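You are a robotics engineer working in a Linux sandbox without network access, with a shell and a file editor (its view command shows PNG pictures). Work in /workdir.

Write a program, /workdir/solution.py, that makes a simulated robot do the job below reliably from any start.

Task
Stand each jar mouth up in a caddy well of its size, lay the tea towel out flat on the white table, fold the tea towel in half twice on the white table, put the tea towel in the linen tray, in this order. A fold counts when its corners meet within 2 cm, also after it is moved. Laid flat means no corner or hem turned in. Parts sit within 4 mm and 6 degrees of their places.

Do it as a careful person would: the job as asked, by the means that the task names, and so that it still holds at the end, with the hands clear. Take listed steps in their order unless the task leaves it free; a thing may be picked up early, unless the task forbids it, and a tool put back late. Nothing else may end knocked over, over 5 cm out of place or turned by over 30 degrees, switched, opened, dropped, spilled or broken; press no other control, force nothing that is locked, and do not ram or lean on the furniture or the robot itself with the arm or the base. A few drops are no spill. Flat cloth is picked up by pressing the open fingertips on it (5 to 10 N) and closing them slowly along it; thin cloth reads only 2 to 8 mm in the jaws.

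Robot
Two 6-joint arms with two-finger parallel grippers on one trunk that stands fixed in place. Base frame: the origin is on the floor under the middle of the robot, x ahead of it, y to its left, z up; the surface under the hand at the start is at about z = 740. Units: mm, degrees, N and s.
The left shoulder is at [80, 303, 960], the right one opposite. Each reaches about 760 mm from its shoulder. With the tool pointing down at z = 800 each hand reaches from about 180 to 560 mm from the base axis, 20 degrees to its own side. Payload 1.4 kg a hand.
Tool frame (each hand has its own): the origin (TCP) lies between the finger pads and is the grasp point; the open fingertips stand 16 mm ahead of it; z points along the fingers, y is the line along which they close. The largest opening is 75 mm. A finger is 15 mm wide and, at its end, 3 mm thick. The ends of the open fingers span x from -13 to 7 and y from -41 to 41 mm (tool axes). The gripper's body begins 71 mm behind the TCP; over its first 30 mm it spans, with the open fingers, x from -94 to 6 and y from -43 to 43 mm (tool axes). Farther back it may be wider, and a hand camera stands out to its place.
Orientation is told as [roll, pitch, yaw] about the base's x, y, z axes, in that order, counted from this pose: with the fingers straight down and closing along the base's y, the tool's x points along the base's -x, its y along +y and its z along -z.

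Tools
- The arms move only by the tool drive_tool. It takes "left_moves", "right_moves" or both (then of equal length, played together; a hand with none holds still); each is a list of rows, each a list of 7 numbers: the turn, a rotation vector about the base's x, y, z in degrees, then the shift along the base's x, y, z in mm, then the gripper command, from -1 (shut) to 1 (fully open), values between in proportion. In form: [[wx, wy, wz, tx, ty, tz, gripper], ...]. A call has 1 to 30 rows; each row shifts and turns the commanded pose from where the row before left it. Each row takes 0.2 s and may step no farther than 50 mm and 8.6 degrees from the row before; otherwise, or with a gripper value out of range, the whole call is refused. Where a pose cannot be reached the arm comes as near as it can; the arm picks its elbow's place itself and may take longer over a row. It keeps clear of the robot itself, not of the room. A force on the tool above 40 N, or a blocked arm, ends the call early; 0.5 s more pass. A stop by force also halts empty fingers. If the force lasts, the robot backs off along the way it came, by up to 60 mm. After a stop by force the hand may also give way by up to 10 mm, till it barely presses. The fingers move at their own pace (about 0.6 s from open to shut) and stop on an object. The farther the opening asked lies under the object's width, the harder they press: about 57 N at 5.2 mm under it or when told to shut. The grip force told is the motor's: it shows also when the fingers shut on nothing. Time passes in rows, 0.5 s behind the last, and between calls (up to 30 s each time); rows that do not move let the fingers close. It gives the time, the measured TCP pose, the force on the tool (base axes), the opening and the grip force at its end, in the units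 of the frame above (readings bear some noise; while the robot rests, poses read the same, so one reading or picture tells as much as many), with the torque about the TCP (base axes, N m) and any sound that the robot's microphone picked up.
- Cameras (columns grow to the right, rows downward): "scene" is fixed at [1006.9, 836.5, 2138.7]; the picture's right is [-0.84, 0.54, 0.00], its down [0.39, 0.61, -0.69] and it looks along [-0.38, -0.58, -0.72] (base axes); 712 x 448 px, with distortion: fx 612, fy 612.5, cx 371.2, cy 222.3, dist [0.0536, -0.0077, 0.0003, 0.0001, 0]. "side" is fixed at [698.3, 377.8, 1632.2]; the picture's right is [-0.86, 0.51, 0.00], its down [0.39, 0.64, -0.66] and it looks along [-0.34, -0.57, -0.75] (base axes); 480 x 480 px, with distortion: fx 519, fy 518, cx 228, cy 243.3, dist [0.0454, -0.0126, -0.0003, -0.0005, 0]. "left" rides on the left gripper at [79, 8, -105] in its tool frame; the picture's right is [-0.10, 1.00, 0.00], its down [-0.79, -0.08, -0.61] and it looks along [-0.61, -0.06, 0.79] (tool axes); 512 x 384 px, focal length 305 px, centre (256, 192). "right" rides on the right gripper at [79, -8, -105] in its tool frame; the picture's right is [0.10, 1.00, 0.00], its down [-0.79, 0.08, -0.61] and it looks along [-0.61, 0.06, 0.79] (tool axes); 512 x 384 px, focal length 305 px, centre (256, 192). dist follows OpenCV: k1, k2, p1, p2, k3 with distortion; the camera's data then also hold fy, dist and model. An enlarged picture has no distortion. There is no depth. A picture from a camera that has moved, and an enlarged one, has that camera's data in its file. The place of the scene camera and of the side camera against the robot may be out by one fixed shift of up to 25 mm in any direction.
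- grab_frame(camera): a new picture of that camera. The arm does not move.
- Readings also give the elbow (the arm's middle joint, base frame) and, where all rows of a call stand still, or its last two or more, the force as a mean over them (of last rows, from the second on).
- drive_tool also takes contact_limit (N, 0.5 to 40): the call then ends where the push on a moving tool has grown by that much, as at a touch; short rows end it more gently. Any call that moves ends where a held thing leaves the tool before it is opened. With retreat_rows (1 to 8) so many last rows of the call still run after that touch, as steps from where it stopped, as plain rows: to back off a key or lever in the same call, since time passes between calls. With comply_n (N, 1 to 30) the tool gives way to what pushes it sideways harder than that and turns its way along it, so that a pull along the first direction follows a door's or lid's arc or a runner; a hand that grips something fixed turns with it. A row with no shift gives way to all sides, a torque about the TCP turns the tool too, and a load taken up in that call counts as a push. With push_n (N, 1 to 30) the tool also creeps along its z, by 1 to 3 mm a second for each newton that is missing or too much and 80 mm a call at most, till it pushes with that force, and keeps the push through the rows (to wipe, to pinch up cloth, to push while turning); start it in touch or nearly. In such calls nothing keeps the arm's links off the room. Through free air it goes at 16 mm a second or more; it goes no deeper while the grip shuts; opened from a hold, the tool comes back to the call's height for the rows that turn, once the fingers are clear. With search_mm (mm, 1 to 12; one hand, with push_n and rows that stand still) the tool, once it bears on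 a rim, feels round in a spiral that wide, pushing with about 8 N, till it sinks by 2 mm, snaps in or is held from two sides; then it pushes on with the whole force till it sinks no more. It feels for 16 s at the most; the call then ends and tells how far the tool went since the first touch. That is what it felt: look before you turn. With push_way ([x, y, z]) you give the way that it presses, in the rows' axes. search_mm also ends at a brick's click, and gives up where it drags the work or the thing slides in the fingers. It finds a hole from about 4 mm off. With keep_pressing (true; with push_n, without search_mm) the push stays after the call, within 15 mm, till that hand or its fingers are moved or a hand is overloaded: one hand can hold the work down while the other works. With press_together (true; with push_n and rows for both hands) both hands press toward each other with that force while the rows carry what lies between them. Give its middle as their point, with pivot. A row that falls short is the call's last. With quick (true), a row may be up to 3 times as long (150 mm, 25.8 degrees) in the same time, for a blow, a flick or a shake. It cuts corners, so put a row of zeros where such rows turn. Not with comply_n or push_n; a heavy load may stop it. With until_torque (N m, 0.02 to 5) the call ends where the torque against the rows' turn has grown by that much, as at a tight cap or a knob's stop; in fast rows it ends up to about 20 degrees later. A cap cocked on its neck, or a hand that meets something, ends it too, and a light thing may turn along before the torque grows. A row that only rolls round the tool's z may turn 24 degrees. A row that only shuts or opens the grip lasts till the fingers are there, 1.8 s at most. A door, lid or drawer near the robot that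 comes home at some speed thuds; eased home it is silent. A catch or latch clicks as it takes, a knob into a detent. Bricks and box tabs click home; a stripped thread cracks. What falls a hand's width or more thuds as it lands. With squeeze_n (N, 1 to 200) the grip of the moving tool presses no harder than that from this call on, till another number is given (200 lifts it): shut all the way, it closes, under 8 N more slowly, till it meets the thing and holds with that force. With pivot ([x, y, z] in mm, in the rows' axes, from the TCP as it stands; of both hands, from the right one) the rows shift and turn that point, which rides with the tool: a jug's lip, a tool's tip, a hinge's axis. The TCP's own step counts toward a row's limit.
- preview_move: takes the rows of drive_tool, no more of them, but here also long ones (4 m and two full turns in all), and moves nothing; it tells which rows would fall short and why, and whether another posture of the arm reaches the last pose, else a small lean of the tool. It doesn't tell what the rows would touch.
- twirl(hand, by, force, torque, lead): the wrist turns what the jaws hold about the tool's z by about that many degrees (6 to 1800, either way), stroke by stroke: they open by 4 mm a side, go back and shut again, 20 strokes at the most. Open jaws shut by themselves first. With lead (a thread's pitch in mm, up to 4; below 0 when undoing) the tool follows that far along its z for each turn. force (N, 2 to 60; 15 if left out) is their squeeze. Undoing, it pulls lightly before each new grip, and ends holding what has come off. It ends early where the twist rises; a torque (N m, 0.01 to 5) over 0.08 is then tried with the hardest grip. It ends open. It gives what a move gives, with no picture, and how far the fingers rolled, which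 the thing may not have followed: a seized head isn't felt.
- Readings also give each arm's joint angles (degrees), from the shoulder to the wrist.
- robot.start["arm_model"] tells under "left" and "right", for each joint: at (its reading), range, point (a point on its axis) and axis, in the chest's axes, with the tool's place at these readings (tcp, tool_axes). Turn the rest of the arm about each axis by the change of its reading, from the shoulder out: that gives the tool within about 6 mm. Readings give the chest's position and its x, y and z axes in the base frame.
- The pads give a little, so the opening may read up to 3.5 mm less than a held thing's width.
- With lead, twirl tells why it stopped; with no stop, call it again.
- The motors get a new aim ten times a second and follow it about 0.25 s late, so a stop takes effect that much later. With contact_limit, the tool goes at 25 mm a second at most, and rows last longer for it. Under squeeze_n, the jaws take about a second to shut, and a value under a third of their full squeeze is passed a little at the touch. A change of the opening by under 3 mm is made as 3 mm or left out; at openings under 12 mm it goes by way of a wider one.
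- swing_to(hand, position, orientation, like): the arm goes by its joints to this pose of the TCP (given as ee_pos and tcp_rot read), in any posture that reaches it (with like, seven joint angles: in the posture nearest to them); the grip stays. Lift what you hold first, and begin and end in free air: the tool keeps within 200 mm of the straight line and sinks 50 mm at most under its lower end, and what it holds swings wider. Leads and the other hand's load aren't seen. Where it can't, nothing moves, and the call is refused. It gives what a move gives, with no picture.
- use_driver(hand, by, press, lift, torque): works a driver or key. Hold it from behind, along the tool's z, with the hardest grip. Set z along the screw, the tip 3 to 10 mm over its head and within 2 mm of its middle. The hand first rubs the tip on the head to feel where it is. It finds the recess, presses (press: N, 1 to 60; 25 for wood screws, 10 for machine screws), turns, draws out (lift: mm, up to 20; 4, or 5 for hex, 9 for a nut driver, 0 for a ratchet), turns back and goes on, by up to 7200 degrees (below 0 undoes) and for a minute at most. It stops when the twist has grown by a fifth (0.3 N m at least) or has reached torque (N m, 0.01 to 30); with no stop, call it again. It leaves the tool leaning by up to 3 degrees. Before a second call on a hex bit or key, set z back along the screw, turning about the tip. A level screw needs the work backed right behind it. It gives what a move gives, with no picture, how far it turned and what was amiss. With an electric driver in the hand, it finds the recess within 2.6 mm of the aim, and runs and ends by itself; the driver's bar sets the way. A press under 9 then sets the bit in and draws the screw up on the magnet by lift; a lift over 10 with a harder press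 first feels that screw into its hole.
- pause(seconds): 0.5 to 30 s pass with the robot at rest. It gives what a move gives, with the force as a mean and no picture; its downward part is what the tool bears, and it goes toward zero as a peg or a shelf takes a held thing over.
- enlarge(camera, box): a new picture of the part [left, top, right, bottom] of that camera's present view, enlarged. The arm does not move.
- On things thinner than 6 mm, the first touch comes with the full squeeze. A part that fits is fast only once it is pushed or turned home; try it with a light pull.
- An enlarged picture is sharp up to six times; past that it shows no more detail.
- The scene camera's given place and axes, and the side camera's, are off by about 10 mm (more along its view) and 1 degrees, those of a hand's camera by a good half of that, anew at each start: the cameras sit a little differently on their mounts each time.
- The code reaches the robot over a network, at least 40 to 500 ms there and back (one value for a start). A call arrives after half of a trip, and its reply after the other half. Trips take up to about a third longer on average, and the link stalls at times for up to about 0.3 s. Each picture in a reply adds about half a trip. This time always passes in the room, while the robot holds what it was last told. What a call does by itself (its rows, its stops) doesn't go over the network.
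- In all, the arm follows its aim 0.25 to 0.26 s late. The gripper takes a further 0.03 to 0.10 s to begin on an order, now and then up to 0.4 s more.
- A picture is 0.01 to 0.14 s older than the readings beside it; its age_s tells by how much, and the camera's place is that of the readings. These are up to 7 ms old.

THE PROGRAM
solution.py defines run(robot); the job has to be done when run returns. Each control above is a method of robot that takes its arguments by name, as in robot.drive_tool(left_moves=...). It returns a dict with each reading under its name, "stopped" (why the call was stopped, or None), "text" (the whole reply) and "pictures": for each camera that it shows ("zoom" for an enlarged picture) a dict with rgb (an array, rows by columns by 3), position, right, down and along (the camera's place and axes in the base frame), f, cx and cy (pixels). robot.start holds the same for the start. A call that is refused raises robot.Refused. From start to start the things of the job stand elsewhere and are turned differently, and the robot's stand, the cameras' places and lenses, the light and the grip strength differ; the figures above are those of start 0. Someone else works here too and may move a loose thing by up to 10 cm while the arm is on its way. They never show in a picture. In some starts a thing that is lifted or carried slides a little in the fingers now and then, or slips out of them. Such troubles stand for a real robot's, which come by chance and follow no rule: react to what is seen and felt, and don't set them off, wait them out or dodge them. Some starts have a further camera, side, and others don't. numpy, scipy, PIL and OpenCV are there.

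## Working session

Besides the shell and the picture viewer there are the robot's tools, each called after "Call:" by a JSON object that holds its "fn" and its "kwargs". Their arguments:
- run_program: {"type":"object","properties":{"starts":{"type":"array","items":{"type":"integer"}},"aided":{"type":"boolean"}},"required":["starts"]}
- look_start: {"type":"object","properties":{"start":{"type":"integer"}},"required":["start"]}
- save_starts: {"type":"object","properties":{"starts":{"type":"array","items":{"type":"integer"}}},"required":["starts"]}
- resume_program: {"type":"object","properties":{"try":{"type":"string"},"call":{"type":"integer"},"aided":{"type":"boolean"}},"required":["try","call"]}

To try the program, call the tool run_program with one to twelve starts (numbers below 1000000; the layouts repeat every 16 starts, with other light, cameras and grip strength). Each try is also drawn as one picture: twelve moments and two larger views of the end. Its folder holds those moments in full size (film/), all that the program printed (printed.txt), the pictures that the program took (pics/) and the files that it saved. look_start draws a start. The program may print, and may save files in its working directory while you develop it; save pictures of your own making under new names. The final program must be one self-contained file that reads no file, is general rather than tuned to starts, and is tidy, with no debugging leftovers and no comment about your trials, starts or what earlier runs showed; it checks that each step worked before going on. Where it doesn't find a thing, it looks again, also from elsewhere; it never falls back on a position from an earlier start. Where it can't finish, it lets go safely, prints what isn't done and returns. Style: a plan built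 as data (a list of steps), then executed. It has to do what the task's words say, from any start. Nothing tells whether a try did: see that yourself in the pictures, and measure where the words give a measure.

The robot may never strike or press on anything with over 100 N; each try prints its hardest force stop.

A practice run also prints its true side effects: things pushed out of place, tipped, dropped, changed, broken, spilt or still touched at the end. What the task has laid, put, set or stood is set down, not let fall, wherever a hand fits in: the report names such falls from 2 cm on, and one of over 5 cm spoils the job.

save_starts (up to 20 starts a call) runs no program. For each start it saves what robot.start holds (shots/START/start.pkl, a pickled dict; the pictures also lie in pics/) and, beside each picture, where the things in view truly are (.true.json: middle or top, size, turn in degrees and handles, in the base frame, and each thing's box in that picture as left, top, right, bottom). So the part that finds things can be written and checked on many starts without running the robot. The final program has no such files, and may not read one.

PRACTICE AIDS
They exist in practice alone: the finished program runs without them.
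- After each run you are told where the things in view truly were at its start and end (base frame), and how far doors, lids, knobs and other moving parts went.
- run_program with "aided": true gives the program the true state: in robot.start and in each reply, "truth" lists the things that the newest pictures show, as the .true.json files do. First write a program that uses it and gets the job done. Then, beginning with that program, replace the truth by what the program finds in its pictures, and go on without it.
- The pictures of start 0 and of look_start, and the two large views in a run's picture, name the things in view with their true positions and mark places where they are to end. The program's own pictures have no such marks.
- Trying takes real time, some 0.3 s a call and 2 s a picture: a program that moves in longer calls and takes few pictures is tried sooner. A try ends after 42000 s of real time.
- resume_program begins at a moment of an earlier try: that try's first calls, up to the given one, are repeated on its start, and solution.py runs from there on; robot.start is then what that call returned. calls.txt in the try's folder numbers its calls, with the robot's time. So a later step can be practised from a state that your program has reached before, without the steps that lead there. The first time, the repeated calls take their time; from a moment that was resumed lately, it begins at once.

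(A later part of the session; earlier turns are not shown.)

View /workdir/view/b.png

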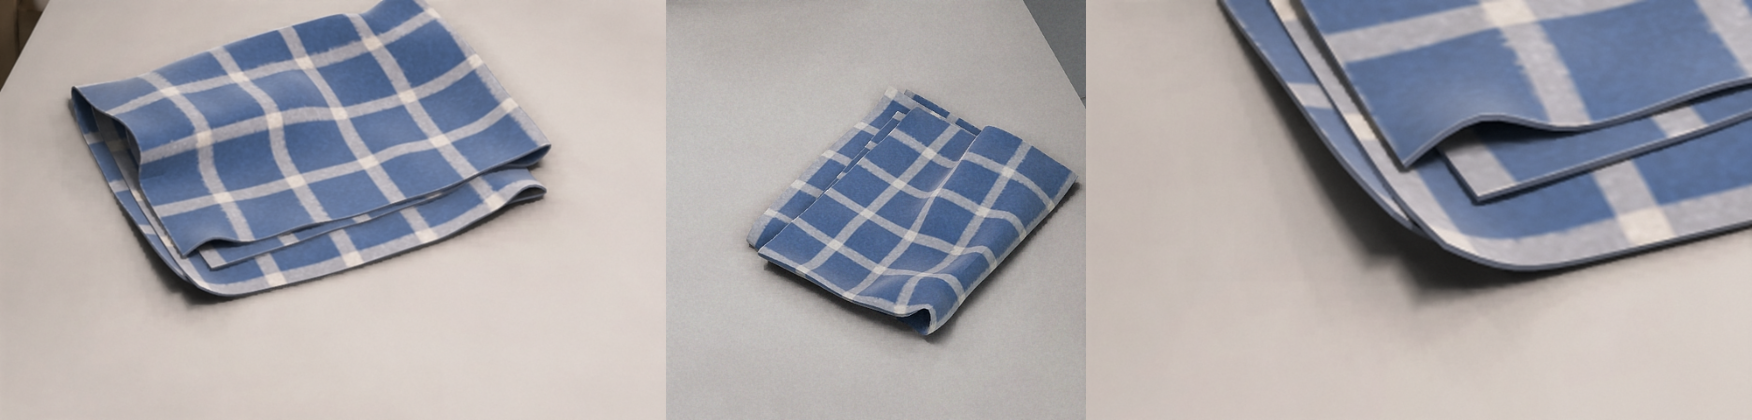

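```bash
cd /workdir
cat dev/t48.py; cat dev/t41.py; sed -n 1,200p dev/kit2.py | grep -n "^def " ; grep -n "def film" -A14 dev/kit*.py | head -40; cat build.py
```

```text
import sys,pickle,numpy as np; sys.path.insert(0,'/workdir/dev'); import sol; from sol import *
sys.modules['__main__'].__dict__.update({k:v for k,v in sol.__dict__.items() if isinstance(v,type)})
np.set_printoptions(precision=1,suppress=True,linewidth=200)
exec(open('/workdir/dev/kit5.py').read())
st,known=pickle.load(open('/workdir/runs/026_start1/t325.pk','rb'))
def show(h):
    for a,p in h.paths.items():
        if p is None: continue
        T=a.forward(p[SUBSTEPS:-SUBSTEPS:SUBSTEPS])[1]
        print('   ',a.name[0],'lean',np.rint(np.arcsin(T[:,2,0])/DEG).astype(int),'cant',np.rint(np.arcsin(T[:,2,1])/DEG).astype(int),'yaw',np.rint(bearing(T[:,:,2])/DEG).astype(int))
if __name__=='__main__':
  for x0,y0,ang in [(455,5,0)]:
    R=turn_about(2,ang*DEG); q=at_height(np.array([x0,y0])+np.array([[-157,95],[-157,-95],[157,-95],[157,95]])@R[:2,:2].T,740.)
    for o in [o for o in sorted(hook_lays(st,q,-R[:,1]),key=lambda o:o[0]) if o[1][0].flip>0][:5]:
      h=Hooked(st,*o[1:]); print(x0,ang,round(o[0],1),round(h.cost,1),round(min(h.mutual_gap,999)) if h.cost<1e3 else '',[(p.arm.name[0],p.track[0,:2].round(),p.track[TOP,:2].round(),p.track[-1,:2].round()) for p in h.pulls],h.pulls[0].flip)
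      if h.cost<1e3:
        show(h)
        for k,s in((1,1),(2,-1)): g,_,r=peel_plan(st,h,q[k],R[:,1],s*R[:,0]); print('      peel',r); show(g)
"""tips call by call"""
import sys; from lg import *
import sol; from sol import *
sys.modules['__main__'].__dict__.update({k:v for k,v in sol.__dict__.items() if isinstance(v,type)})
import lg
run,a,b=sys.argv[1],int(sys.argv[2]),int(sys.argv[3])
L=lg.load(run,False)
class Rb: start=L[0][2]
st=pickle.load(open('/workdir/runs/026_start1/t325.pk','rb')) if len(sys.argv)<5 else pickle.load(open(sys.argv[4],'rb'))
st=st[0]
for i,(n,k,r) in enumerate(L):
    if 'left_ee_pos' not in r: continue
    for m in st.arms:
        old=m.read; m.take(r); m.sense=np.where(abs(m.read-old)>0.002,np.sign(m.read-old),m.sense)
    if a<=i<=b:
        t=[t for t in r.get('truth',[]) if t['name']=='tea towel']
        print(i,*[f"{(m.tip-[0,0,740]).round(1)} c{m.pose[1][2,1]/DEG:.1f} {m.force.round().astype(int)} {m.width} {m.grip_force}|" for m in st.arms],(np.array(t[0]['own_corners'])-[0,0,740]).astype(int).ravel() if t else '',r['stopped'] or '')
1:def corners(st): return at_height(towel_truth(st,SPY),TABLE_Z)
2:def closeups(st,points,label):
dev/kit.py:2:def film(st,around,cams,label='',name='film1.png',cols=5):
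dev/kit.py-3-    for c in cams:
dev/kit.py-4-        v=st.look(st.cameras[c.strip('!')]) if c.endswith('!') else st.look(st.cameras[c],around)
dev/kit.py-5-        im=np.zeros((234,312,3),np.uint8)
dev/kit.py-6-        if v:
dev/kit.py-7-            x=v.rgb[0:255,86:426] if c.endswith('!') else v.rgb; x=(255*(v.rgb[85:220,166:346]/255.)**.65).astype(np.uint8) if c.endswith('!!') else x; k=min(312/x.shape[1],234/x.shape[0]); x=cv2.resize(x,None,fx=k,fy=k,interpolation=cv2.INTER_AREA if k<1 else cv2.INTER_CUBIC)[:234,:312]; im[:x.shape[0],:x.shape[1]]=x[...,::-1]
dev/kit.py-8-        cv2.putText(im,f'{label} {c}',(3,14),0,.5,(0,0,220),1); FILM.append(im)
dev/kit.py-9-    r=FILM+[0*FILM[0]]*(-len(FILM)%cols); cv2.imwrite(name,np.vstack([np.hstack(r[i:i+cols]) for i in range(0,len(r),cols)]))
dev/kit.py-10-def tell(st,label,*a): say(label,*a,state(st),SPY.known['tea towel'].get('lies_open'),SPY.known['tea towel'].get('top_z')); return towel_truth(st,SPY)
--
dev/kit4.py:123:def filmout(name='film1.png',cols=5):
dev/kit4.py-124-    r=FILM+[0*FILM[0]]*(-len(FILM)%cols); cv2.imwrite(name,np.vstack([np.hstack(r[i:i+cols]) for i in range(0,len(r),cols)]))
dev/kit4.py-125-def variant():
dev/kit4.py-126-    n=int(open('/tmp/variant').read()); open('/tmp/variant','w').write(str(n+1)); say('VARIANT',n); return n
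dev/kit4.py-127-def inward_of(pull):
dev/kit4.py-128-    y=pull.arm.pose[1][:,1]; return -y*np.sign(y@heading(pull.outward[0]))
dev/kit4.py-129-def tilt_release(h,opening=40):
dev/kit4.py-130-    rig=h.rig; shift={p.arm:-inward_of(p)*(opening-p.arm.width)/2 for p in h.pulls}
dev/kit4.py-131-    aims={a:a.aim+np.outer([.4,.8,1,1],a.shift_tip(a.joints,s)-a.joints) for a,s in shift.items()}
dev/kit4.py-132-    with suppress(Slip): rig.send(aims,np.array([.4,.8,1,1])*opening)
dev/kit4.py-133-    say('opened',hands(h.station),state(h.station)[0]); film(h.station,None,[p.arm.name+'!' for p in h.pulls],'open')
dev/kit4.py-134-    rig.follow({a:a.shift_tip(p[-2*SUBSTEPS:],shift[a]) for a,p in h.paths.items()},speed=.3)
dev/kit4.py-135-def light_gather(force):
dev/kit4.py-136-    old=Haul.gather
dev/kit4.py-137-    def gather(h,arms):
import glob,sys
s=''.join(open(f).read() for f in sorted(glob.glob('/workdir/src/*.py'))).rstrip()+'\n'
open('/workdir/dev/sol.py','w').write(s)
if len(sys.argv)>1:
    s+='\n\n'+''.join(open('/workdir/dev/'+f+'.py').read() for f in ('harness','jr','tw','kit','kit2','kit3','kit4','kit5'))+open('/workdir/dev/'+sys.argv[1]).read()
open('/workdir/solution.py','w').write(s)
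compile(s,'solution.py','exec'); print(len(s.split('\n')),'lines')
```

```bash
cd /workdir/dev; python3 t41.py 067_start1 0 22 | cut -c1-200; cat > t49.py <<'G'
import sys,pickle,numpy as np; sys.path.insert(0,'/workdir/dev'); import sol; from sol import *
sys.modules['__main__'].__dict__.update({k:v for k,v in sol.__dict__.items() if isinstance(v,type)})
np.set_printoptions(precision=1,suppress=True,linewidth=200)
st,known=pickle.load(open('/workdir/runs/026_start1/t325.pk','rb'))
R=st.arms[1]; L=st.arms[0]
xs=np.arange(260,700,30)
print('x        ',xs)
# travel +x; outward = -x; right hand: yaw so that camera (-x of yaw heading) points to -y -> yaw heading=+y
for y in (-80,-160,0):
 for lean in (10,20,30):
  for cant,z,op in ((50,22,56),(42,20,56),(0,20,10),(-20,20,10),(-35,20,10)):
    T=canted_attitude(np.pi/2,lean*DEG,-cant*DEG)
    q=R.reach_tip(np.array([[x,y,740+z] for x in xs]),np.tile(T,(len(xs),1,1)))
    print(y,lean,cant,T[:,2].round(1),'slack',(R.slack(q)/DEG).round().astype(int),'clear',st.room.clearance(R,q,op).round().astype(int))
G
python3 t49.py
```

```text
0 [273.  109.3 387.1] c-32.1 [ 0  0 -2] 13.7 0.1| [323.4  41.1 331.2] c20.0 [2 2 2] 13.7 0.1| [ 295  -99    1  294 -107    1  603  -91    5  607  -83    1] 
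1 [273.  109.  386.8] c-32.1 [ 0 -1  0] 13.7 0.1| [323.3  41.1 331.2] c20.0 [3 2 0] 13.7 0.0| [ 295  -99    1  294 -107    1  603  -91    5  607  -83    1] 
2 [273.  109.  386.8] c-32.1 [2 0 0] 13.7 0.0| [323.9  40.9 330.8] c20.0 [1 0 0] 13.7 0.1| [ 295  -99    1  294 -107    1  603  -91    5  607  -83    1] 
3 [261.4 151.8 306.3] c-14.3 [2 0 2] 13.7 0.3| [324.1  40.8 330.8] c20.0 [0 0 0] 13.7 0.0| [ 295  -99    1  294 -107    1  603  -91    5  607  -83    1] 
5 [261.3 151.8 306.1] c-14.3 [1 0 1] 13.7 0.0| [ 187.1 -272.5  305.2] c-7.9 [0 1 2] 13.7 0.0| [ 295  -99    1  294 -107    1  603  -91    5  607  -83    1] 
9 [154.4 437.7 286.7] c0.6 [2 1 2] 13.7 0.1| [ 187.  -272.7  304.8] c-7.9 [-1  1  2] 13.7 0.2| [ 295  -99    1  294 -107    1  603  -91    5  607  -83    1] 
10 [154.1 437.5 286.3] c0.6 [2 0 1] 13.7 0.0| [ 156.8 -438.5  286.6] c-0.2 [0 1 2] 13.7 0.1| [ 295  -99    1  294 -107    1  603  -91    5  607  -83    1] 
11 [153.5 437.3 285.6] c0.6 [2 0 1] 13.7 0.2| [ 372.6 -147.1   57.2] c48.3 [-3  0  2] 45.6 0.0| [ 295  -99    1  294 -107    1  603  -91    5  607  -83    1] 
12 [372.3 -41.1  89.9] c-0.5 [-3  2  0] 64.0 0.0| [ 373.5 -146.8   56.9] c48.4 [-2  2  2] 45.6 0.0| [ 295  -99    1  294 -107    1  603  -91    5  607  -83    1] 
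13 [313.2 -87.   75.4] c-1.9 [1 1 1] 64.0 0.0| [ 373.5 -146.6   56.8] c48.4 [-2  1  1] 45.6 0.0| [ 295  -99    1  294 -107    1  603  -91    5  607  -83    1] 
14 [311.2 -80.3  19.9] c-3.1 [ 0 -1  0] 64.0 0.1| [ 373.2 -146.5   57. ] c48.4 [-2  0  1] 45.6 0.1| [ 295  -99    1  294 -107    1  603  -91    5  607  -83    1] 
15 [309.7 -79.   -0.5] c-3.2 [-3  1 12] 64.0 0.1| [ 373.3 -146.5   56.9] c48.4 [-1  0  2] 45.6 0.1| [ 294  -99    1  294 -108    1  603  -91    5  607  -83    1] 
16 [311.3 -65.   -1.7] c-2.1 [ 1 -4 10] 19.9 2.3| [ 373.5 -146.4   56.9] c48.4 [-2  1  1] 45.6 0.0| [296 -79   1 296 -81   7 603 -91   5 607 -83   1] 
17 [311.6 -64.   -1.3] c-2.2 [ 0 -5 10] 20.3 0.2| [ 373.5 -146.4   56.9] c48.4 [-2  1  1] 45.6 0.1| [296 -76   1 297 -80   7 603 -91   5 607 -83   1] 
18 [313.4 -60.2  -1.1] c-2.6 [-2 -3 11] 3.9 17.1| [ 373.7 -146.3   56.9] c48.4 [-2  0  1] 45.6 0.1| [298 -68   2 297 -68  14 603 -91   5 607 -83   1] 
19 [313.2 -58.3   7.6] c-3.4 [-1  0 -2] 3.9 16.2| [ 373.8 -146.3   56.9] c48.4 [-2  0  1] 45.6 0.1| [295 -64   8 295 -65  20 602 -91   6 606 -84   1] 
20 [318.5 -66.4  50.4] c10.8 [ 1 -3  0] 3.9 15.9| [ 371.9 -141.1   28.9] c48.4 [ 1 -1  1] 45.6 0.0| [300 -76  52 302 -73  64 598 -91   5 602 -84   1] 
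21 [318.6 -66.3  50.4] c10.8 [ 1 -4 -2] 3.9 15.8| [ 368.3 -138.9   29.6] c48.5 [-2  1  1] 45.6 0.1| [301 -76  52 302 -73  65 598 -91   5 602 -84   1] 
22 [318.6 -66.2  50.4] c10.8 [ 3 -3 -1] 3.9 16.1| [ 371.8 -137.9   30.2] c48.5 [-3  0  2] 45.6 0.1| [301 -76  52 302 -73  65 598 -91   5 602 -84   1] 
x         [260 290 320 350 380 410 440 470 500 530 560 590 620 650 680]
-80 10 50 [ 0.8  0.2 -0.6] slack [12 13 15 18 22 26 31 36 43 47 45 44 43 41 40] clear [-59 -46 -39 -23  -7  18  18  18  18  18  18  18  18  18  18]
-80 10 42 [ 0.7  0.2 -0.7] slack [14 16 18 21 26 30 36 42 48 49 47 46 45 42 29] clear [-59 -29 -20   2  23  25  25  25  25  25  25  25  25  25  25]
-80 10 0 [ 0.   0.2 -1. ] slack [ 37  43  49  52  48  44  40  34  28  10 -17 -17 -17 -17 -17] clear [30 45 45 45 45 45 45 45 45 45 34 34 33 33 32]
-80 10 -20 [-0.3  0.2 -0.9] slack [ 40  35  30  25  19  12   3 -17 -17 -17 -17 -17 -17 -17 -17] clear [43 43 43 43 43 43 43 32 31 31 30 30 29 29 29]
-80 10 -35 [-0.6  0.2 -0.8] slack [ 22  16  10   2  -8 -23 -23 -24 -24 -24 -25 -25 -25 -25 -25] clear [41 41 41 41 41 26 26 25 25 25 25 25 24 24 24]
-80 20 50 [ 0.7  0.3 -0.6] slack [ 2  4  7 10 14 19 25 30 37 43 42 41 40 39 38] clear [-60 -46 -39 -25  -6  12  17  17  17  17  17  17  17  17  17]
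-80 20 42 [ 0.6  0.3 -0.7] slack [ 4  6  9 13 18 23 29 35 42 46 44 43 42 41 37] clear [-60 -30 -19   2  23  23  23  23  23  23  23  23  23  23  23]
-80 20 0 [ 0.   0.3 -0.9] slack [ 29  35  41  48  55  53  48  43  37  24  -2 -17 -17 -17 -17] clear [30 45 45 45 45 45 45 45 45 45 45 34 33 33 32]
-80 20 -20 [-0.3  0.3 -0.9] slack [ 47  43  38  33  27  21  13   0 -17 -17 -17 -17 -17 -17 -17] clear [43 43 43 43 43 43 43 43 31 31 30 30 30 29 29]
-80 20 -35 [-0.5  0.3 -0.8] slack [ 30  24  17  10   2 -11 -21 -21 -22 -22 -23 -23 -23 -23 -24] clear [41 41 41 41 41 41 26 26 25 25 25 25 25 25 24]
-80 30 50 [ 0.7  0.5 -0.6] slack [-6 -3  0  5  9 15 20 26 33 40 40 39 38 37 36] clear [-59 -51 -34 -28 -14   5  15  15  15  15  15  15  15  15  15]
-80 30 42 [ 0.6  0.5 -0.6] slack [-4 -1  3  7 13 18 24 31 38 43 42 41 40 39 38] clear [-59 -35 -16   0  15  20  20  20  20  20  20  20  20  20  20]
-80 30 0 [ 0.   0.5 -0.9] slack [ 21  28  34  41  49  53  51  49  44  33  15 -17 -17 -17 -17] clear [30 45 43 43 43 43 43 43 43 43 43 33 32 32 31]
-80 30 -20 [-0.3  0.5 -0.8] slack [ 40  46  46  41  35  29  21  12 -17 -17 -17 -17 -17 -17 -17] clear [43 39 39 39 39 39 39 39 31 30 30 28 27 26 27]
-80 30 -35 [-0.5  0.5 -0.7] slack [ 38  31  25  18  10   1 -18 -19 -19 -20 -20 -21 -21 -21 -22] clear [35 31 31 31 31 31 25 25 25 24 24 24 24 24 24]
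-160 10 50 [ 0.8  0.2 -0.6] slack [-7 -5 -2  2  7 12 18 24 31 38 39 38 37 36 35] clear [-59 -46 -39 -23  -7  12  18  18  18  18  18  18  18  18  18]
-160 10 42 [ 0.7  0.2 -0.7] slack [-5 -2  2  6 11 17 23 29 36 41 40 39 38 37 37] clear [-59 -29 -20   2  23  25  25  25  25  25  25  25  25  25  25]
-160 10 0 [ 0.   0.2 -1. ] slack [ 24  30  37  44  50  48  44  39  33  26  10 -17 -17 -17 -17] clear [30 45 45 45 45 45 45 45 45 45 45 34 34 33 32]
-160 10 -20 [-0.3  0.2 -0.9] slack [ 41  37  32  28  23  17  10   0 -17 -17 -17 -17 -17 -17 -17] clear [43 43 43 43 43 43 43 43 31 31 30 30 30 29 29]
-160 10 -35 [-0.6  0.2 -0.8] slack [ 23  18  13   6  -1 -11 -26 -26 -26 -27 -27 -27 -27 -27 -27] clear [41 41 41 41 41 41 25 25 25 25 25 25 24 24 24]
-160 20 50 [ 0.7  0.3 -0.6] slack [-15 -12  -8  -3   2   8  14  20  27  34  36  35  34  34  33] clear [-60 -46 -39 -25 -10   4  17  17  17  17  17  17  17  17  17]
-160 20 42 [ 0.6  0.3 -0.7] slack [-13 -10  -5   0   6  12  18  25  32  38  37  36  35  35  34] clear [-60 -30 -19   2  20  23  23  23  23  23  23  23  23  23  23]
-160 20 0 [ 0.   0.3 -0.9] slack [ 18  25  32  39  46  44  42  41  38  32  19 -17 -17 -17 -17] clear [30 45 45 45 45 45 45 45 45 45 45 34 34 33 32]
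-160 20 -20 [-0.3  0.3 -0.9] slack [ 38  41  37  32  27  21  15   6 -17 -17 -17 -17 -17 -17 -17] clear [43 43 43 43 43 43 43 43 32 31 31 30 30 29 29]
-160 20 -35 [-0.5  0.3 -0.8] slack [ 27  22  17  10   3  -5 -25 -25 -25 -25 -26 -26 -26 -26 -26] clear [41 41 41 41 41 41 25 25 25 25 25 25 24 24 24]
-160 30 50 [ 0.7  0.5 -0.6] slack [-49 -31 -16  -6  -1   5  12  18  26  33  33  32  32  31  31] clear [-59 -51 -34 -28 -18  -1  15  15  15  15  15  15  15  15  15]
-160 30 42 [ 0.6  0.5 -0.6] slack [-20 -15  -9  -3   3   9  16  23  31  35  34  33  33  32  32] clear [-59 -35 -16   0  12  20  20  20  20  20  20  20  20  20  20]
-160 30 0 [ 0.   0.5 -0.9] slack [ 14  21  28  35  41  40  39  38  37  35  24  -4 -17 -17 -17] clear [30 45 39 44 45 45 45 45 45 45 40 41 33 32 32]
-160 30 -20 [-0.3  0.5 -0.8] slack [ 34  42  41  36  31  25  18  11  -2 -17 -17 -17 -17 -17 -17] clear [43 35 38 43 43 43 43 43 43 30 30 29 29 29 28]
-160 30 -35 [-0.5  0.5 -0.7] slack [ 31  26  20  14   7  -1 -13 -24 -24 -25 -25 -25 -25 -25 -25] clear [30 27 37 40 40 40 40 24 24 24 24 24 24 24 24]
0 10 50 [ 0.8  0.2 -0.6] slack [32 33 34 37 40 43 48 53 55 53 51 49 44 32 17] clear [-59 -46 -39 -23  -7  18  18  18  18  18  18  18  18  18  18]
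0 10 42 [ 0.7  0.2 -0.7] slack [ 34  35  37  40  43  48  53  58  58  56  54  45  34  19 -11] clear [-59 -29 -20   2  23  25  25  25  25  25  25  25  25  25  25]
0 10 0 [ 0.   0.2 -1. ] slack [ 55  52  49  46  42  37  32  19 -10 -17 -17 -17 -17 -17 -17] clear [30 45 45 45 45 45 45 45 41 34 33 33 32 32 31]
0 10 -20 [-0.3  0.2 -0.9] slack [ 35  30  25  19  11  -5 -17 -17 -17 -17 -17 -17 -17 -17 -17] clear [43 43 43 43 43 43 32 31 31 30 30 30 29 29 28]
0 10 -35 [-0.6  0.2 -0.8] slack [ 17  10   2 -13 -19 -20 -20 -21 -22 -22 -22 -23 -23 -23 -24] clear [41 41 41 36 26 26 26 25 25 25 25 25 25 24 24]
0 20 50 [ 0.7  0.3 -0.6] slack [21 22 24 27 30 35 39 45 51 49 48 46 45 42 29] clear [-60 -46 -39 -25  -6  17  17  17  17  17  17  17  17  17  17]
0 20 42 [ 0.6  0.3 -0.7] slack [23 24 27 30 34 38 44 49 54 52 50 49 45 32 16] clear [-60 -30 -19   2  23  23  23  23  23  23  23  23  23  23  23]
0 20 0 [ 0.   0.3 -0.9] slack [ 44  49  55  58  53  49  44  35  20 -17 -17 -17 -17 -17 -17] clear [30 45 45 45 45 45 45 45 45 34 34 33 33 32 32]
0 20 -20 [-0.3  0.3 -0.9] slack [ 47  42  37  31  24  16  -6 -17 -17 -17 -17 -17 -17 -17 -17] clear [43 43 43 43 43 43 42 32 31 31 30 30 29 29 29]
0 20 -35 [-0.5  0.3 -0.8] slack [ 29  22  15   6 -10 -17 -17 -17 -18 -19 -19 -20 -20 -20 -21] clear [41 41 41 41 35 26 26 26 26 25 25 25 25 25 25]
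0 30 50 [ 0.7  0.5 -0.6] slack [12 14 16 20 24 28 33 39 43 46 45 44 43 42 36] clear [-59 -51 -34 -28  -8  13  15  15  15  15  15  15  15  15  15]
0 30 42 [ 0.6  0.5 -0.6] slack [13 15 19 22 27 32 37 43 50 49 48 47 46 40 25] clear [-59 -35 -16   0  20  20  20  20  20  20  20  20  20  20  20]
0 30 0 [ 0.   0.5 -0.9] slack [ 34  40  46  53  58  57  55  46  34  17 -17 -17 -17 -17 -17] clear [30 45 45 45 45 45 45 45 45 45 32 32 32 31 31]
0 30 -20 [-0.3  0.5 -0.8] slack [ 47  46  46  43  36  29  20 -17 -17 -17 -17 -17 -17 -17 -17] clear [43 43 43 43 43 43 43 31 30 30 30 29 29 29 28]
0 30 -35 [-0.5  0.5 -0.7] slack [ 37  35  28  20  10 -17 -17 -17 -17 -17 -17 -17 -17 -17 -18] clear [40 40 40 40 40 26 26 25 25 25 25 24 24 24 24]
```

```bash
cd /workdir; cp dev/kit5.py dev/old/kit5_hookmid.py; cat > dev/kit5.py <<'G'
def hands(st): return [(a.name[0],(a.tip-[0,0,740]).round(),round(a.force[2]),a.width,round(a.grip_force)) for a in st.arms]
def tell(st,label,*a): say(label,*a,*state(st)[:2]); return towel_truth(st,SPY)
LIFTING_PINCH=Pinch(opening=60,lead=30,strictness=6,within=4,drop=20,force=6,bulk=1,cant=3.2*DEG)
JAW=66.
class Over:
    """corner: the open corner at the near end"""
    def __init__(s,st,arms,corner,way,inward,size,drag):
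        s.st,s.rig,s.arms,s.corner,s.way,s.inward,(s.W,s.L),s.drag=st,st.rig,arms,at_height(corner,TABLE_Z),way,inward,size,drag
    def postures(s,arm,rows,opening=0.):
        u,v,z,cant,lean=np.array(rows,float).T; B=arm is s.arms[1]; inward=s.inward*(1-2*B)
        tool=canted_attitude(bearing(inward)+0*u,lean*DEG,-cant*DEG*(inward@left_of(s.way)))
        rear=s.corner+B*s.W*s.inward+np.outer(u,s.way)+np.outer(v,inward)+np.outer(z,UP)
        return arm.reach_tip(rear+np.reshape(opening,(-1,1))/2*(np.outer(np.cos(cant*DEG),s.way)+np.outer(np.sin(cant*DEG),UP)),tool)
    def report(s,label,paths,openings):
        r=s.st.room; (a,p),(b,q)=paths.items()
        return (label,[((m.slack(x).min()/DEG).round(),r.clearance(m,x,o).min().round()) for (m,x),o in zip(paths.items(),openings)],gap_between(a,p,b,q,openings).round())
def plough_rows(entry,end,cant=42,lean=20,depth=21): return [(-22,end,60,cant,lean),(-24,entry,30,cant,lean),(-24,entry,7,cant,lean),(depth+3,entry,7,cant,lean),(depth,end,7,cant,lean)]
def arc_rows(o,v=26,short=22,drop=16,end_cant=-8):
    F=o.L-o.drag; b=F-232
    return [(20,v,22,42,20),(20+.25*(b-20),v,45,36,20),(20+.62*(b-20),v,85,26,20),(b,v,128,15,20),(F-190,v,128,8,20),(F-150,v,118,0,20),(F-100,v,95,end_cant,20),(F-62,v,62,end_cant,22),(F-short-12,v,32,end_cant,24),(F-short,v,drop,end_cant,25)]
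def peel_of(o,prop=(25,58,80),cant=35):
    B=o.arms[1]; base=o.corner+o.W*o.inward; grip=base+16*o.way-48*o.inward
    g=Haul(o.st,[Pull(B,grip+np.outer([0,10],UP),np.full(2,bearing(o.inward)),10*UP)],LIFTING_PINCH)
    tool=B.forward(g.paths[B][SUBSTEPS])[1]; top=base+prop[0]*o.way-prop[1]*o.inward+prop[2]*UP
    pts=[grip+.5*(top-grip),top]; rise=np.array([B.reach_tip(p,tilted(k*cant*DEG*o.inward)@tool) for p,k in zip(pts,(.6,1))])
    down=B.reach_tip(grip+22*UP+4*o.inward,tilted(.6*cant*DEG*o.inward)@tool)
    return g,rise,down
def clamp(o,arm,row):
    u,v,z,c,l=row; q=o.postures(arm,[(u,v,z+5,c,l),(u,v,z+10,c,l)],[JAW/2,4])
    with suppress(Slip): o.rig.follow({arm:q},speed=.15,opening=4.); o.rig.set_jaws({arm:0.})
def push_away(st,tw,q,by):
    m=q.mean(0); sh=np.outer(np.linspace(0,1,6),by)
    pulls=[Pull(a,m+[-30,70*a.side,0]+sh,np.full(6,np.pi),10*UP) for a in st.arms]
    h=Slide(st,pulls,RESTING_TOUCH)
    for a,p in h.paths.items(): a.opening=14; st.travel(a,p[0],rest=1)
    h.approach=lambda t:None; h.run(tw)
def over_run(o,tw,short=22,drop=16,comb=(30,4),pictures=True):
    st,rig,(A,B)=o.st,o.rig,o.arms; g,rise,down=peel_of(o); mid=o.corner+o.W/2*o.inward+40*o.way; at=surroundings(mid,115,70)
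    rows=plough_rows(o.W-58-52,48); p=o.postures(A,rows,JAW)
    B.opening=LIFTING_PINCH.opening; st.travel(B,g.paths[B][0],rest=1); g.pinch(); tell(st,'pinched',hands(st)[0])
    rig.follow({B:rise},speed=.4); A.opening=JAW; st.travel(A,p[0],rest=2); c=tell(st,'propped'); film(st,at,[A.name+'!','scene'],'propped')
    k=np.argsort(norm(c-o.corner))[:2]; sh=at_height(c[k].mean(0)-o.corner,0.); u,v=sh@o.way,((c[k]-o.corner)@o.inward).max(); say('shift',round(u),round(v))
    rows[-1]=(rows[-1][0]+u,v+26,*rows[-1][2:]); p=o.postures(A,rows,JAW)
    rig.follow({A:p[1:3]},speed=.4,rest=1); rig.settle({A:p[2]},within=2,tries=2); rig.follow({A:p[3:4]},speed=.25,rest=1); film(st,at,[A.name+'!'],'inside')
    rig.follow({A:p[4:]},speed=.2,rest=2); rig.settle({A:p[4]},within=1.5,tries=2); tell(st,'ploughed',hands(st)[1])
    clamp(o,A,rows[-1]); tell(st,'hooked',hands(st)[1]); film(st,at,[A.name+'!'],'hooked')
    rig.follow({B:[rise[0],down],A:o.postures(A,[(20,v+26,20,42,20),(20,26+v/2,20,42,20)])},speed=.4); rig.set_jaws({B:50.})
    rig.follow({B:B.shift_tip(np.array([down,down]),[25*UP+15*o.inward,70*UP+30*o.inward])},speed=.4); tell(st,'let go')
    rig.follow({A:o.postures(A,[(28,30,50,30,28),(36,36,80,15,35)])},speed=.4)
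    rows=plough_rows(o.W-36-58,42); p=o.postures(B,rows,JAW); B.opening=JAW; st.travel(B,p[1],rest=1); tell(st,'propped'); film(st,at,[B.name+'!','scene'],'propped')
    rig.follow({B:p[2:3]},speed=.4,rest=1); rig.settle({B:p[2]},within=2,tries=2); rig.follow({B:p[3:4]},speed=.25,rest=1); film(st,at,[B.name+'!'],'inside')
    rig.follow({B:[(p[3]+p[4])/2,p[4]],A:o.postures(A,[(30,26,60,25,28),(22,12,25,38,22)])},speed=.2,rest=2); tell(st,'ploughed'); film(st,at,[B.name+'!'],'ploughed')
    clamp(o,B,rows[-1]); tell(st,'hooked',hands(st)); film(st,at,['scene'],'hooked')
    rows=arc_rows(o,short=short,drop=drop); paths={A:o.postures(A,rows),B:o.postures(B,[(u,v-5,*r) for u,v,*r in rows])}
    rig.follow({a:q[:4] for a,q in paths.items()},speed=.4); tell(st,'back',round(norm(A.tip-B.tip))); at=surroundings(mid+(o.L/2-o.drag)*o.way,130,110); film(st,at,['scene'],'back')
    rig.follow({a:q[4:8] for a,q in paths.items()},speed=.4,rest=2); c=tell(st,'near',hands(st)); film(st,at,[A.name+'!'],'near')
    far=o.corner+(o.L-o.drag)*o.way; k=np.argsort(norm(c-far))[:2]; k=np.argsort(c[:,2])[:2]; sh=at_height(c[k].mean(0)-far,0.); sh+=(((c[k]-far)@o.inward).max()-sh@o.inward)*o.inward; say('shift',sh.round())
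    paths={a:a.shift_tip(q[8:],sh) for a,q in paths.items()}
    rig.follow(paths,speed=.25,rest=2); rig.settle({a:q[-1] for a,q in paths.items()},within=2.5,tries=2); tell(st,'laid',hands(st)); film(st,at,[A.name+'!'],'laid')
    u,v,z,cn,l=rows[-1]; o.corner=o.corner+sh
    with suppress(Slip): rig.follow({a:o.postures(a,[(u,v,z,cn,l)],36) for a in o.arms},speed=.1,opening=36.)
    tell(st,'opened'); film(st,at,[A.name+'!'],'opened')
    rig.follow({a:o.postures(a,[(u+comb[0]/2,v,z,cn+5,l),(u+comb[0],v,z+comb[1],cn+12,l),(u+comb[0],v,z+40,cn+14,l),(u,v,z+90,cn+14,l)],36) for a in o.arms},speed=.25)
    c=loc(st,o.way,'released'); st.park(); film(st,surroundings(at_height(c.mean(0),TABLE_Z)-75*o.way+90*o.inward,115),['scene','side'],'free'); film(st,surroundings(c.mean(0),45),['scene'],'end')
G
cat > dev/x_r.py <<'G'
def experiment(robot):
    st=take_over(robot,'/workdir/runs/026_start1/t325.pk'); watch_work(st,False); lenient(); rig=st.rig; n=variant()
    st.room.towel=table_points(st.room.table)[:,:2]; st.look(st.cameras['scene']); c=corners(st); way=unit(c[2:].mean(0)-c[:2].mean(0))
    push_away(st,None,np.array([c.mean(0)+98*left_of(way)]),[92,0,0]); st.park(); st.look(st.cameras['scene']); c=corners(st); tell(st,'slid')
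    way=unit(c[2:].mean(0)-c[:2].mean(0)); corner=c[0]
    o=Over(st,st.arms[::-1],corner,way,left_of(way),(192,312),corner[0]+312-537); over_run(o,None)
G
cat > dev/t50.py <<'G'
import sys,pickle,numpy as np; sys.path.insert(0,'/workdir/dev'); import sol; from sol import *
sys.modules['__main__'].__dict__.update({k:v for k,v in sol.__dict__.items() if isinstance(v,type)})
np.set_printoptions(precision=1,suppress=True,linewidth=200,legacy='1.25')
exec(open('/workdir/dev/kit5.py').read())
st,known=pickle.load(open('/workdir/runs/026_start1/t325.pk','rb'))
way=heading(3*DEG); o=Over(st,st.arms[::-1],np.array([387,-99,740.]),way,left_of(way),(192,312),387+312-537); A,B=o.arms
g,rise,down=peel_of(o); print(g.cost,B.forward(rise[1])[1].round(2))
p=o.postures(A,plough_rows(o.W-58-52,48),JAW); print(o.report('A',{A:p,B:np.tile(rise[1],(5,1))},(JAW,4)))
print(o.report('down',{A:o.postures(A,[(20,48,20,42,20),(20,37,20,42,20)]),B:np.array([rise[0],down])},(4,50)))
p=o.postures(B,plough_rows(o.W-36-58,42),JAW); print(o.report('B',{A:o.postures(A,[(36,36,80,15,35)]*4+[(30,26,60,25,28),(22,12,25,38,22)]),B:np.array([*p[:4],(p[3]+p[4])/2,p[4]])},(4,JAW)))
rows=arc_rows(o); paths={a:o.postures(a,rows) for a in o.arms}; print(o.report('arc',paths,(4,4))); print([(a.slack(q)/DEG).round() for a,q in paths.items()])
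u,v,z,cn,l=rows[-1]; print(o.report('comb',{a:o.postures(a,[(u,v,z,cn,l),(u+15,v,z,cn+5,l),(u+30,v,z+4,cn+12,l),(u+30,v,z+40,cn+14,l),(u,v,z+90,cn+14,l)],36) for a in o.arms},(36,36)))
G
python3 build.py x_r.py; cd dev; python3 t50.py
```

```text
3332 lines
0.25063204594493493 [[-1.  -0.   0. ]
 [-0.1  0.8 -0.6]
 [ 0.  -0.6 -0.8]]
('A', [(25.0, 29.0), (45.0, 102.0)], array([70., 38., 33.,  6., 36.]))
('down', [(25.0, 40.0), (53.0, 36.0)], array([41., 53.]))
('B', [(23.0, 47.0), (26.0, 29.0)], array([ 25.,  -0.,  19., -17.,  -2.,  23.]))
('arc', [(11.0, 41.0), (24.0, 38.0)], array([16., 16., 10.,  4., 13., 16., 16., 23., 30., 34.]))
[array([23., 23., 27., 36., 47., 36., 21., 20., 18., 11.]), array([24., 24., 29., 37., 50., 40., 26., 27., 27., 24.])]
('comb', [(-17.0, 32.0), (12.0, 36.0)], array([35., 34., 34., 34., 34.]))
```

```bash
cd /workdir/dev; cat > t51.py <<'G'
exec(open('t50.py').read().split('g,rise')[0])
for l in (20,26,32):
  print('arc',l,o.report('',{a:o.postures(a,[(*r[:4],l) for r in arc_rows(o)]) for a in o.arms},(4,4)))
for lb in (20,27):
 for c,l in ((15,35),(0,45),(15,50),(30,50),(0,58)):
  for e in (58,68):
    p=o.postures(B,plough_rows(o.W-36-e,42,lean=lb),JAW); print(lb,c,l,e,o.report('B',{A:o.postures(A,[(36,36,80,c,l)]*3),B:p[1:4]},(4,JAW)))
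for lb in (20,27):
 for cant in (35,45):
  for e in (52,62):
    g,rise,down=peel_of(o,cant=cant); p=o.postures(A,plough_rows(o.W-58-e,48,lean=lb),JAW); print(lb,cant,e,o.report('A',{A:p,B:np.tile(rise[1],(5,1))},(JAW,4)))
G
python3 t51.py
```

```text
arc 20 ('', [(3.0, 41.0), (18.0, 38.0)], array([16., 16., 10.,  4., 13., 16., 16., 16., 16., 16.]))
arc 26 ('', [(12.0, 38.0), (20.0, 32.0)], array([38., 38., 38., 38., 38., 38., 38., 38., 38., 38.]))
arc 32 ('', [(16.0, 26.0), (16.0, 25.0)], array([60., 60., 60., 60., 60., 60., 60., 60., 60., 60.]))
20 15 35 58 ('B', [(47.0, 90.0), (37.0, 29.0)], array([ -0.,  19., -17.]))
20 15 35 68 ('B', [(47.0, 90.0), (34.0, 29.0)], array([ 4., 23., -9.]))
20 0 45 58 ('B', [(39.0, 64.0), (37.0, 29.0)], array([30., 41.,  1.]))
20 0 45 68 ('B', [(39.0, 64.0), (34.0, 29.0)], array([36., 45., 10.]))
20 15 50 58 ('B', [(39.0, 50.0), (37.0, 29.0)], array([15., 29.,  3.]))
20 15 50 68 ('B', [(39.0, 50.0), (34.0, 29.0)], array([20., 34., 13.]))
20 30 50 58 ('B', [(28.0, 48.0), (37.0, 29.0)], array([-5., 13.,  3.]))
20 30 50 68 ('B', [(28.0, 48.0), (34.0, 29.0)], array([ 4., 19., 13.]))
20 0 58 58 ('B', [(26.0, 30.0), (37.0, 29.0)], array([42., 46., 13.]))
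20 0 58 68 ('B', [(26.0, 30.0), (34.0, 29.0)], array([49., 51., 22.]))
27 15 35 58 ('B', [(47.0, 90.0), (31.0, 27.0)], array([ 3., 22., -1.]))
27 15 35 68 ('B', [(47.0, 90.0), (29.0, 27.0)], array([ 9., 26.,  9.]))
27 0 45 58 ('B', [(39.0, 64.0), (31.0, 27.0)], array([37., 49., 13.]))
27 0 45 68 ('B', [(39.0, 64.0), (29.0, 27.0)], array([43., 54., 22.]))
27 15 50 58 ('B', [(39.0, 50.0), (31.0, 27.0)], array([22., 36., 15.]))
27 15 50 68 ('B', [(39.0, 50.0), (29.0, 27.0)], array([29., 42., 25.]))
27 30 50 58 ('B', [(28.0, 48.0), (31.0, 27.0)], array([ 5., 17., 15.]))
27 30 50 68 ('B', [(28.0, 48.0), (29.0, 27.0)], array([14., 25., 25.]))
27 0 58 58 ('B', [(26.0, 30.0), (31.0, 27.0)], array([52., 54., 25.]))
27 0 58 68 ('B', [(26.0, 30.0), (29.0, 27.0)], array([59., 62., 35.]))
20 35 52 ('A', [(25.0, 29.0), (45.0, 102.0)], array([70., 38., 33.,  6., 36.]))
20 35 62 ('A', [(25.0, 29.0), (45.0, 102.0)], array([70., 46., 40., 14., 36.]))
20 45 52 ('A', [(25.0, 29.0), (35.0, 97.0)], array([77., 40., 34., 11., 38.]))
20 45 62 ('A', [(25.0, 29.0), (35.0, 97.0)], array([77., 49., 43., 19., 38.]))
27 35 52 ('A', [(20.0, 27.0), (45.0, 102.0)], array([77., 41., 40., 18., 48.]))
27 35 62 ('A', [(20.0, 27.0), (45.0, 102.0)], array([77., 51., 48., 27., 48.]))
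27 45 52 ('A', [(20.0, 27.0), (35.0, 97.0)], array([79., 42., 41., 23., 50.]))
27 45 62 ('A', [(20.0, 27.0), (35.0, 97.0)], array([79., 52., 50., 32., 50.]))
```

```bash
cd /workdir; python3 - <<'G'
import re
s=open('dev/kit5.py').read()
s=s.replace("cant=42,lean=20,depth=21","cant=42,lean=27,depth=21").replace("cant=35):\n    B=o.arms[1]","cant=40):\n    B=o.arms[1]")
s=s.replace("""return [(20,v,22,42,20),(20+.25*(b-20),v,45,36,20),(20+.62*(b-20),v,85,26,20),(b,v,128,15,20),(F-190,v,128,8,20),(F-150,v,118,0,20),(F-100,v,95,end_cant,20),(F-62,v,62,end_cant,22),(F-short-12,v,32,end_cant,24),(F-short,v,drop,end_cant,25)]""",
"""return [(*r,27) for r in [(20,v,22,42),(20+.25*(b-20),v,45,36),(20+.62*(b-20),v,85,26),(b,v,128,15),(F-190,v,128,8),(F-150,v,118,0),(F-100,v,95,end_cant),(F-62,v,62,end_cant),(F-short-12,v,32,end_cant),(F-short,v,drop,end_cant)]]""")
s=s.replace("[(20,v+26,20,42,20),(20,26+v/2,20,42,20)]","[(20,v+26,20,42,27),(20,26+v/2,20,42,27)]").replace("[(28,30,50,30,28),(36,36,80,15,35)]","[(28,30,50,22,36),(36,36,80,3,47)]").replace("o.W-36-58,42","o.W-36-62,42").replace("[(30,26,60,25,28),(22,12,25,38,22)]","[(30,26,62,15,40),(22,12,25,38,28)]").replace("(u,v,z+90,cn+14,l)","(u+10,v,z+80,cn+22,l)").replace("(u+comb[0],v,z+40,cn+14,l)","(u+comb[0],v,z+40,cn+18,l)")
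open('dev/kit5.py','w').write(s)
s=open('dev/t50.py').read()
s=s.replace("(20,48,20,42,20),(20,37,20,42,20)","(20,48,20,42,27),(20,37,20,42,27)").replace("o.W-36-58","o.W-36-62").replace("[(36,36,80,15,35)]*4+[(30,26,60,25,28),(22,12,25,38,22)]","[(36,36,80,3,47)]*4+[(30,26,62,15,40),(22,12,25,38,28)]").replace("(u,v,z+90,cn+14,l)","(u+10,v,z+80,cn+22,l)").replace("z+40,cn+14","z+40,cn+18")
open('dev/t50.py','w').write(s)
G
python3 build.py x_r.py; cd dev; python3 t50.py; cat fake.py | head -50
```

```text
3332 lines
0.25063204594493493 [[-1.  -0.   0. ]
 [-0.1  0.7 -0.7]
 [-0.  -0.7 -0.7]]
('A', [(20.0, 27.0), (40.0, 101.0)], array([78., 42., 40., 21., 49.]))
('down', [(21.0, 36.0), (55.0, 35.0)], array([52., 67.]))
('B', [(20.0, 35.0), (21.0, 27.0)], array([68., 37., 49., 18., 35., 45.]))
('arc', [(14.0, 37.0), (19.0, 30.0)], array([41., 41., 41., 41., 41., 41., 41., 41., 41., 41.]))
[array([19., 19., 22., 31., 46., 40., 26., 23., 20., 14.]), array([20., 19., 23., 31., 44., 46., 33., 31., 30., 27.])]
('comb', [(-9.0, 36.0), (15.0, 36.0)], array([41., 41., 41., 41., 41.]))
"""Smoke test: a kinematic stand-in robot that draws only the caddy."""
import sys,os,runpy,pickle,numpy as np,cv2
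sys.path.insert(0,'/workdir/dev'); import sol,truth,t14
from scipy.spatial.transform import Rotation
class R:
    class Refused(Exception): pass
    def __init__(s,n):
        s.start=pickle.load(open(f'/workdir/shots/{n}/start.pkl','rb')); s.start['truth']=truth.things(n); s.r={k:v for k,v in s.start.items() if k!='pictures'}
        s.arms={h:sol.Arm(h,s.r) for h in('left','right')}; s.pose={h:a.forward(a.read) for h,a in s.arms.items()}
        if len(sys.argv)>2: s.pose={a.name:a.forward(a.aim) for a in pickle.load(open('/workdir/'+sys.argv[2],'rb'))[0].arms}
        s.room=t14.fake_station(n).room; s.r['text']=''
        c=s.start['truth'][0]; s.cad=sol.Landmark.caddy([*c['centre'][:2],np.radians(c['yaw']+90)])
    def drive_tool(s,**k):
        for h in s.arms:
            p,R_=s.pose[h]
            for row in k.get(h+'_moves',[]):
                assert np.linalg.norm(row[:3])<=8.6 and np.linalg.norm(row[3:6])<=50,row
                p=p+row[3:6]; R_=sol.from_rotvec(np.radians(row[:3]))@R_; s.r[h+'_width']=(row[6]+1)*37.5; s.r['time']+=.2
            s.r[h+'_width']=max(s.r[h+'_width'],3.2)
            for j in s.room.jars:
                if abs(s.r[h+'_width']-(2*j.kind.radius-14))<.1: s.r[h+'_width']=2*j.kind.radius-1
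            s.pose[h]=p,R_; s.r[h+'_ee_pos']=p; s.r[h+'_tcp_rot']=Rotation.from_matrix(R_@np.diag([-1,1,-1])).as_euler('xyz',degrees=True)
        return dict(s.r)
    def enlarge(s,camera,box=None):
        P=dict(s.start['pictures'][camera]); H,W=P['rgb'].shape[:2]; P.pop('dist',0)
        if camera in s.arms:
            p,R_=s.pose[camera]; a,b=sol.CAMERA_MOUNT[camera]; P['position']=p+R_@a; P['right'],P['down'],P['along']=(R_@b).T
        if box:
            z=min(W/(box[2]-box[0]),H/(box[3]-box[1])); P['f']*=z; P['cx']=W/2+(P['cx']-(box[0]+box[2])/2)*z; P['cy']=H/2+(P['cy']-(box[1]+box[3])/2)*z
        im=np.full((H,W,3),120,np.uint8)
        def poly(X,c):
            d=(X-P['position'])@np.array([P['right'],P['down'],P['along']]).T
            if d[:,2].min()>10: cv2.fillPoly(im,[((d[:,:2]/d[:,2:]*P['f']+[P['cx']-.5,P['cy']-.5])*16).astype(np.int32)],c,cv2.LINE_AA,4)
        def line(X,c,w):
            d=(X-P['position'])@np.array([P['right'],P['down'],P['along']]).T
            if d[:,2].min()>10: cv2.polylines(im,[((d[:,:2]/d[:,2:]*P['f']+[P['cx']-.5,P['cy']-.5])*16).astype(np.int32)],True,c,max(1,int(w*P['f']/d[:,2].mean())),cv2.LINE_AA,4)
        for u in np.linspace(-465,465,7)[:-1]:
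            for v in np.linspace(-290,290,5)[:-1]: poly(s.room.table.to_room(np.array([[u,v,740],[u+155,v,740],[u+155,v+145,740],[u,v+145,740]])),(210,210,210))
        line(s.room.tray.corners-[0,0,10],(60,60,60),12)
        TW=sol.Landmark([*(s.room.table.middle[:2]-[80,-60]),1.6],np.array([150.,190]),741,[]); poly(TW.corners,(80,105,140))
        for u in np.arange(-150,170,48):
            line(TW.to_room(np.array([[u*.8,-190,741],[u*.8,190,741.]])),(200,200,200),6); line(TW.to_room(np.array([[-150,u,741],[150,u,741.]])),(200,200,200),6)
        poly(s.cad.corners,(210,160,90))
        for j in s.room.jars:
            for z,r in j.kind.rings: line(j.foot+sol.at_height(r*sol.heading(np.arange(0,6.28,.2)),z),(90,90,90),.7)
        for X in s.cad.outlines[0].points.reshape(4,-1,3): poly(s.cad.to_room(X),(90,70,40))
        P['rgb']=im; return {'pictures':{('zoom' if box else camera):P},'stopped':None}
    grab_frame=enlarge
    def swing_to(s,**k): return dict(s.r)
    pause=swing_to
```

Call:
{"fn": "resume_program", "kwargs": {"try": "053_start1", "call": 377, "aided": true}}

```text
start 1: the program ran to its end; ended at 945 s after 67 calls; force stops 0; side effects: none; picture: runs/068_start1/film.png
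truly, at the start (base frame, mm): jar caddy middle [563.0, 397.0, 757.0], turned -108.0 degrees; small washed jar middle [315.0, 358.0, 773.0], turned 122.0 degrees; small washed jar middle [332.0, 94.0, 773.0], turned -70.0 degrees; large washed jar middle [498.0, 188.0, 787.0], turned 0.0 degrees; large washed jar middle [415.0, 139.0, 787.0], turned -31.0 degrees; tea towel middle [500.0, -30.0, 761.0], its own corners [[495.0, -18.0, 745.0], [471.0, -165.0, 755.0], [515.0, -67.0, 799.0], [549.0, 115.0, 741.0]], 24% lying open; white table top [542.0, -35.0, 740.0], turned 90.0 degrees; tray top [442.0, -355.0, 744.0], turned -90.0 degrees; linen tray middle [442.0, -355.0, 752.0], turned -90.0 degrees
truly, at the end (base frame, mm): jar caddy middle [559.0, 400.0, 757.0], turned -108.0 degrees; small washed jar middle [512.0, 415.0, 783.0], turned 52.0 degrees; small washed jar middle [453.0, 433.0, 783.0], turned -5.0 degrees; large washed jar middle [581.0, 392.0, 797.0], turned 5.0 degrees; large washed jar middle [655.0, 369.0, 797.0], turned -1.0 degrees; tea towel middle [480.0, -32.0, 747.0], its own corners [[572.0, -119.0, 755.0], [579.0, -97.0, 755.0], [573.0, -97.0, 742.0], [575.0, -89.0, 741.0]], 25% lying open; white table top [542.0, -35.0, 740.0], turned 90.0 degrees; tray top [442.0, -355.0, 744.0], turned -90.0 degrees; linen tray middle [442.0, -355.0, 752.0], turned -90.0 degrees
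```

```bash
cd /workdir; dev/r2.sh 1
```

```text
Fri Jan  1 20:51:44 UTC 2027
runs/068_start1/
VARIANT 3
run [[379 -85 1] [376 -93 1] [682 -68 5] [686 -60 1]] [9 9 309 308 304 312] [13.7 0 13.7 0] 
slid [[379 -85 1] [376 -93 1] [682 -68 5] [686 -60 1]] [9 9 309 308 304 312]
pinch [[ 1 -19 5]] [[374 -80 1] [370 -85 1] [681 -69 5] [684 -61 1]] [6 9 311 312 308 316] [2.7 14 13.7 0]
pinched l [382 70 5] -2 2.7 14 [[374 -80 1] [370 -85 1] [681 -69 5] [684 -61 1]] [6 9 311 312 308 316]
propped [[374 -82 1] [369 -63 1] [679 -67 6] [683 -60 1]] [19 9 311 310 306 314]
shift -6 23
ploughed r [413 -33 30] 2 66.3 0 [[376 -88 3] [387 -66 8] [679 -67 6] [682 -60 1]] [26 9 308 292 305 295]
hooked r [390 -37 17] 1 2.3 60 [[375 -88 12] [388 -73 28] [678 -67 6] [682 -59 1]] [25 10 309 292 305 296]
let go [[381 -97 14] [393 -81 31] [678 -67 6] [682 -59 1]] [26 10 304 287 299 292]
propped [[398 -98 69] [418 -86 78] [671 -68 6] [674 -60 1]] [25 10 287 264 282 269]
ploughed [[382 -122 14] [395 -110 33] [675 -65 6] [678 -58 1]] [26 9 303 285 299 290]
hooked [l [387 69 15] 2 0.0 46 r [396 -74 21] 1 2.3 61] [[382 -123 14] [395 -110 32] [675 -65 6] [678 -58 1]] [26 9 304 285 299 290]
back 148 [[284 -115 127] [306 -102 139] [541 -95 6] [544 -88 1]] [28 9 290 270 285 275]
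near [l [459 94 62] 0 0.0 46 r [469 -52 61] 0 2.3 60] [[464 -103 73] [480 -86 76] [540 -95 6] [543 -88 1]] [24 9 108 93 102 98]
shift [ 5. -16. 0]
laid [l [504 81 16] 0 0.0 46 r [519 -64 18] 2 2.3 60] [[517 -115 29] [530 -97 34] [548 -93 6] [551 -86 2]] [22 9 52 34 44 40]
opened [[527 -116 24] [540 -98 22] [547 -94 2] [551 -87 0]] [22 8 45 22 37 27]
released [[576 -109 15] [583 -87 15] [577 -87 2] [579 -79 1]] [23 8 33 14 26 17]
local [[-4 -18 7] [4 3 7] [-2 4 -6] [1 11 -7]]
```

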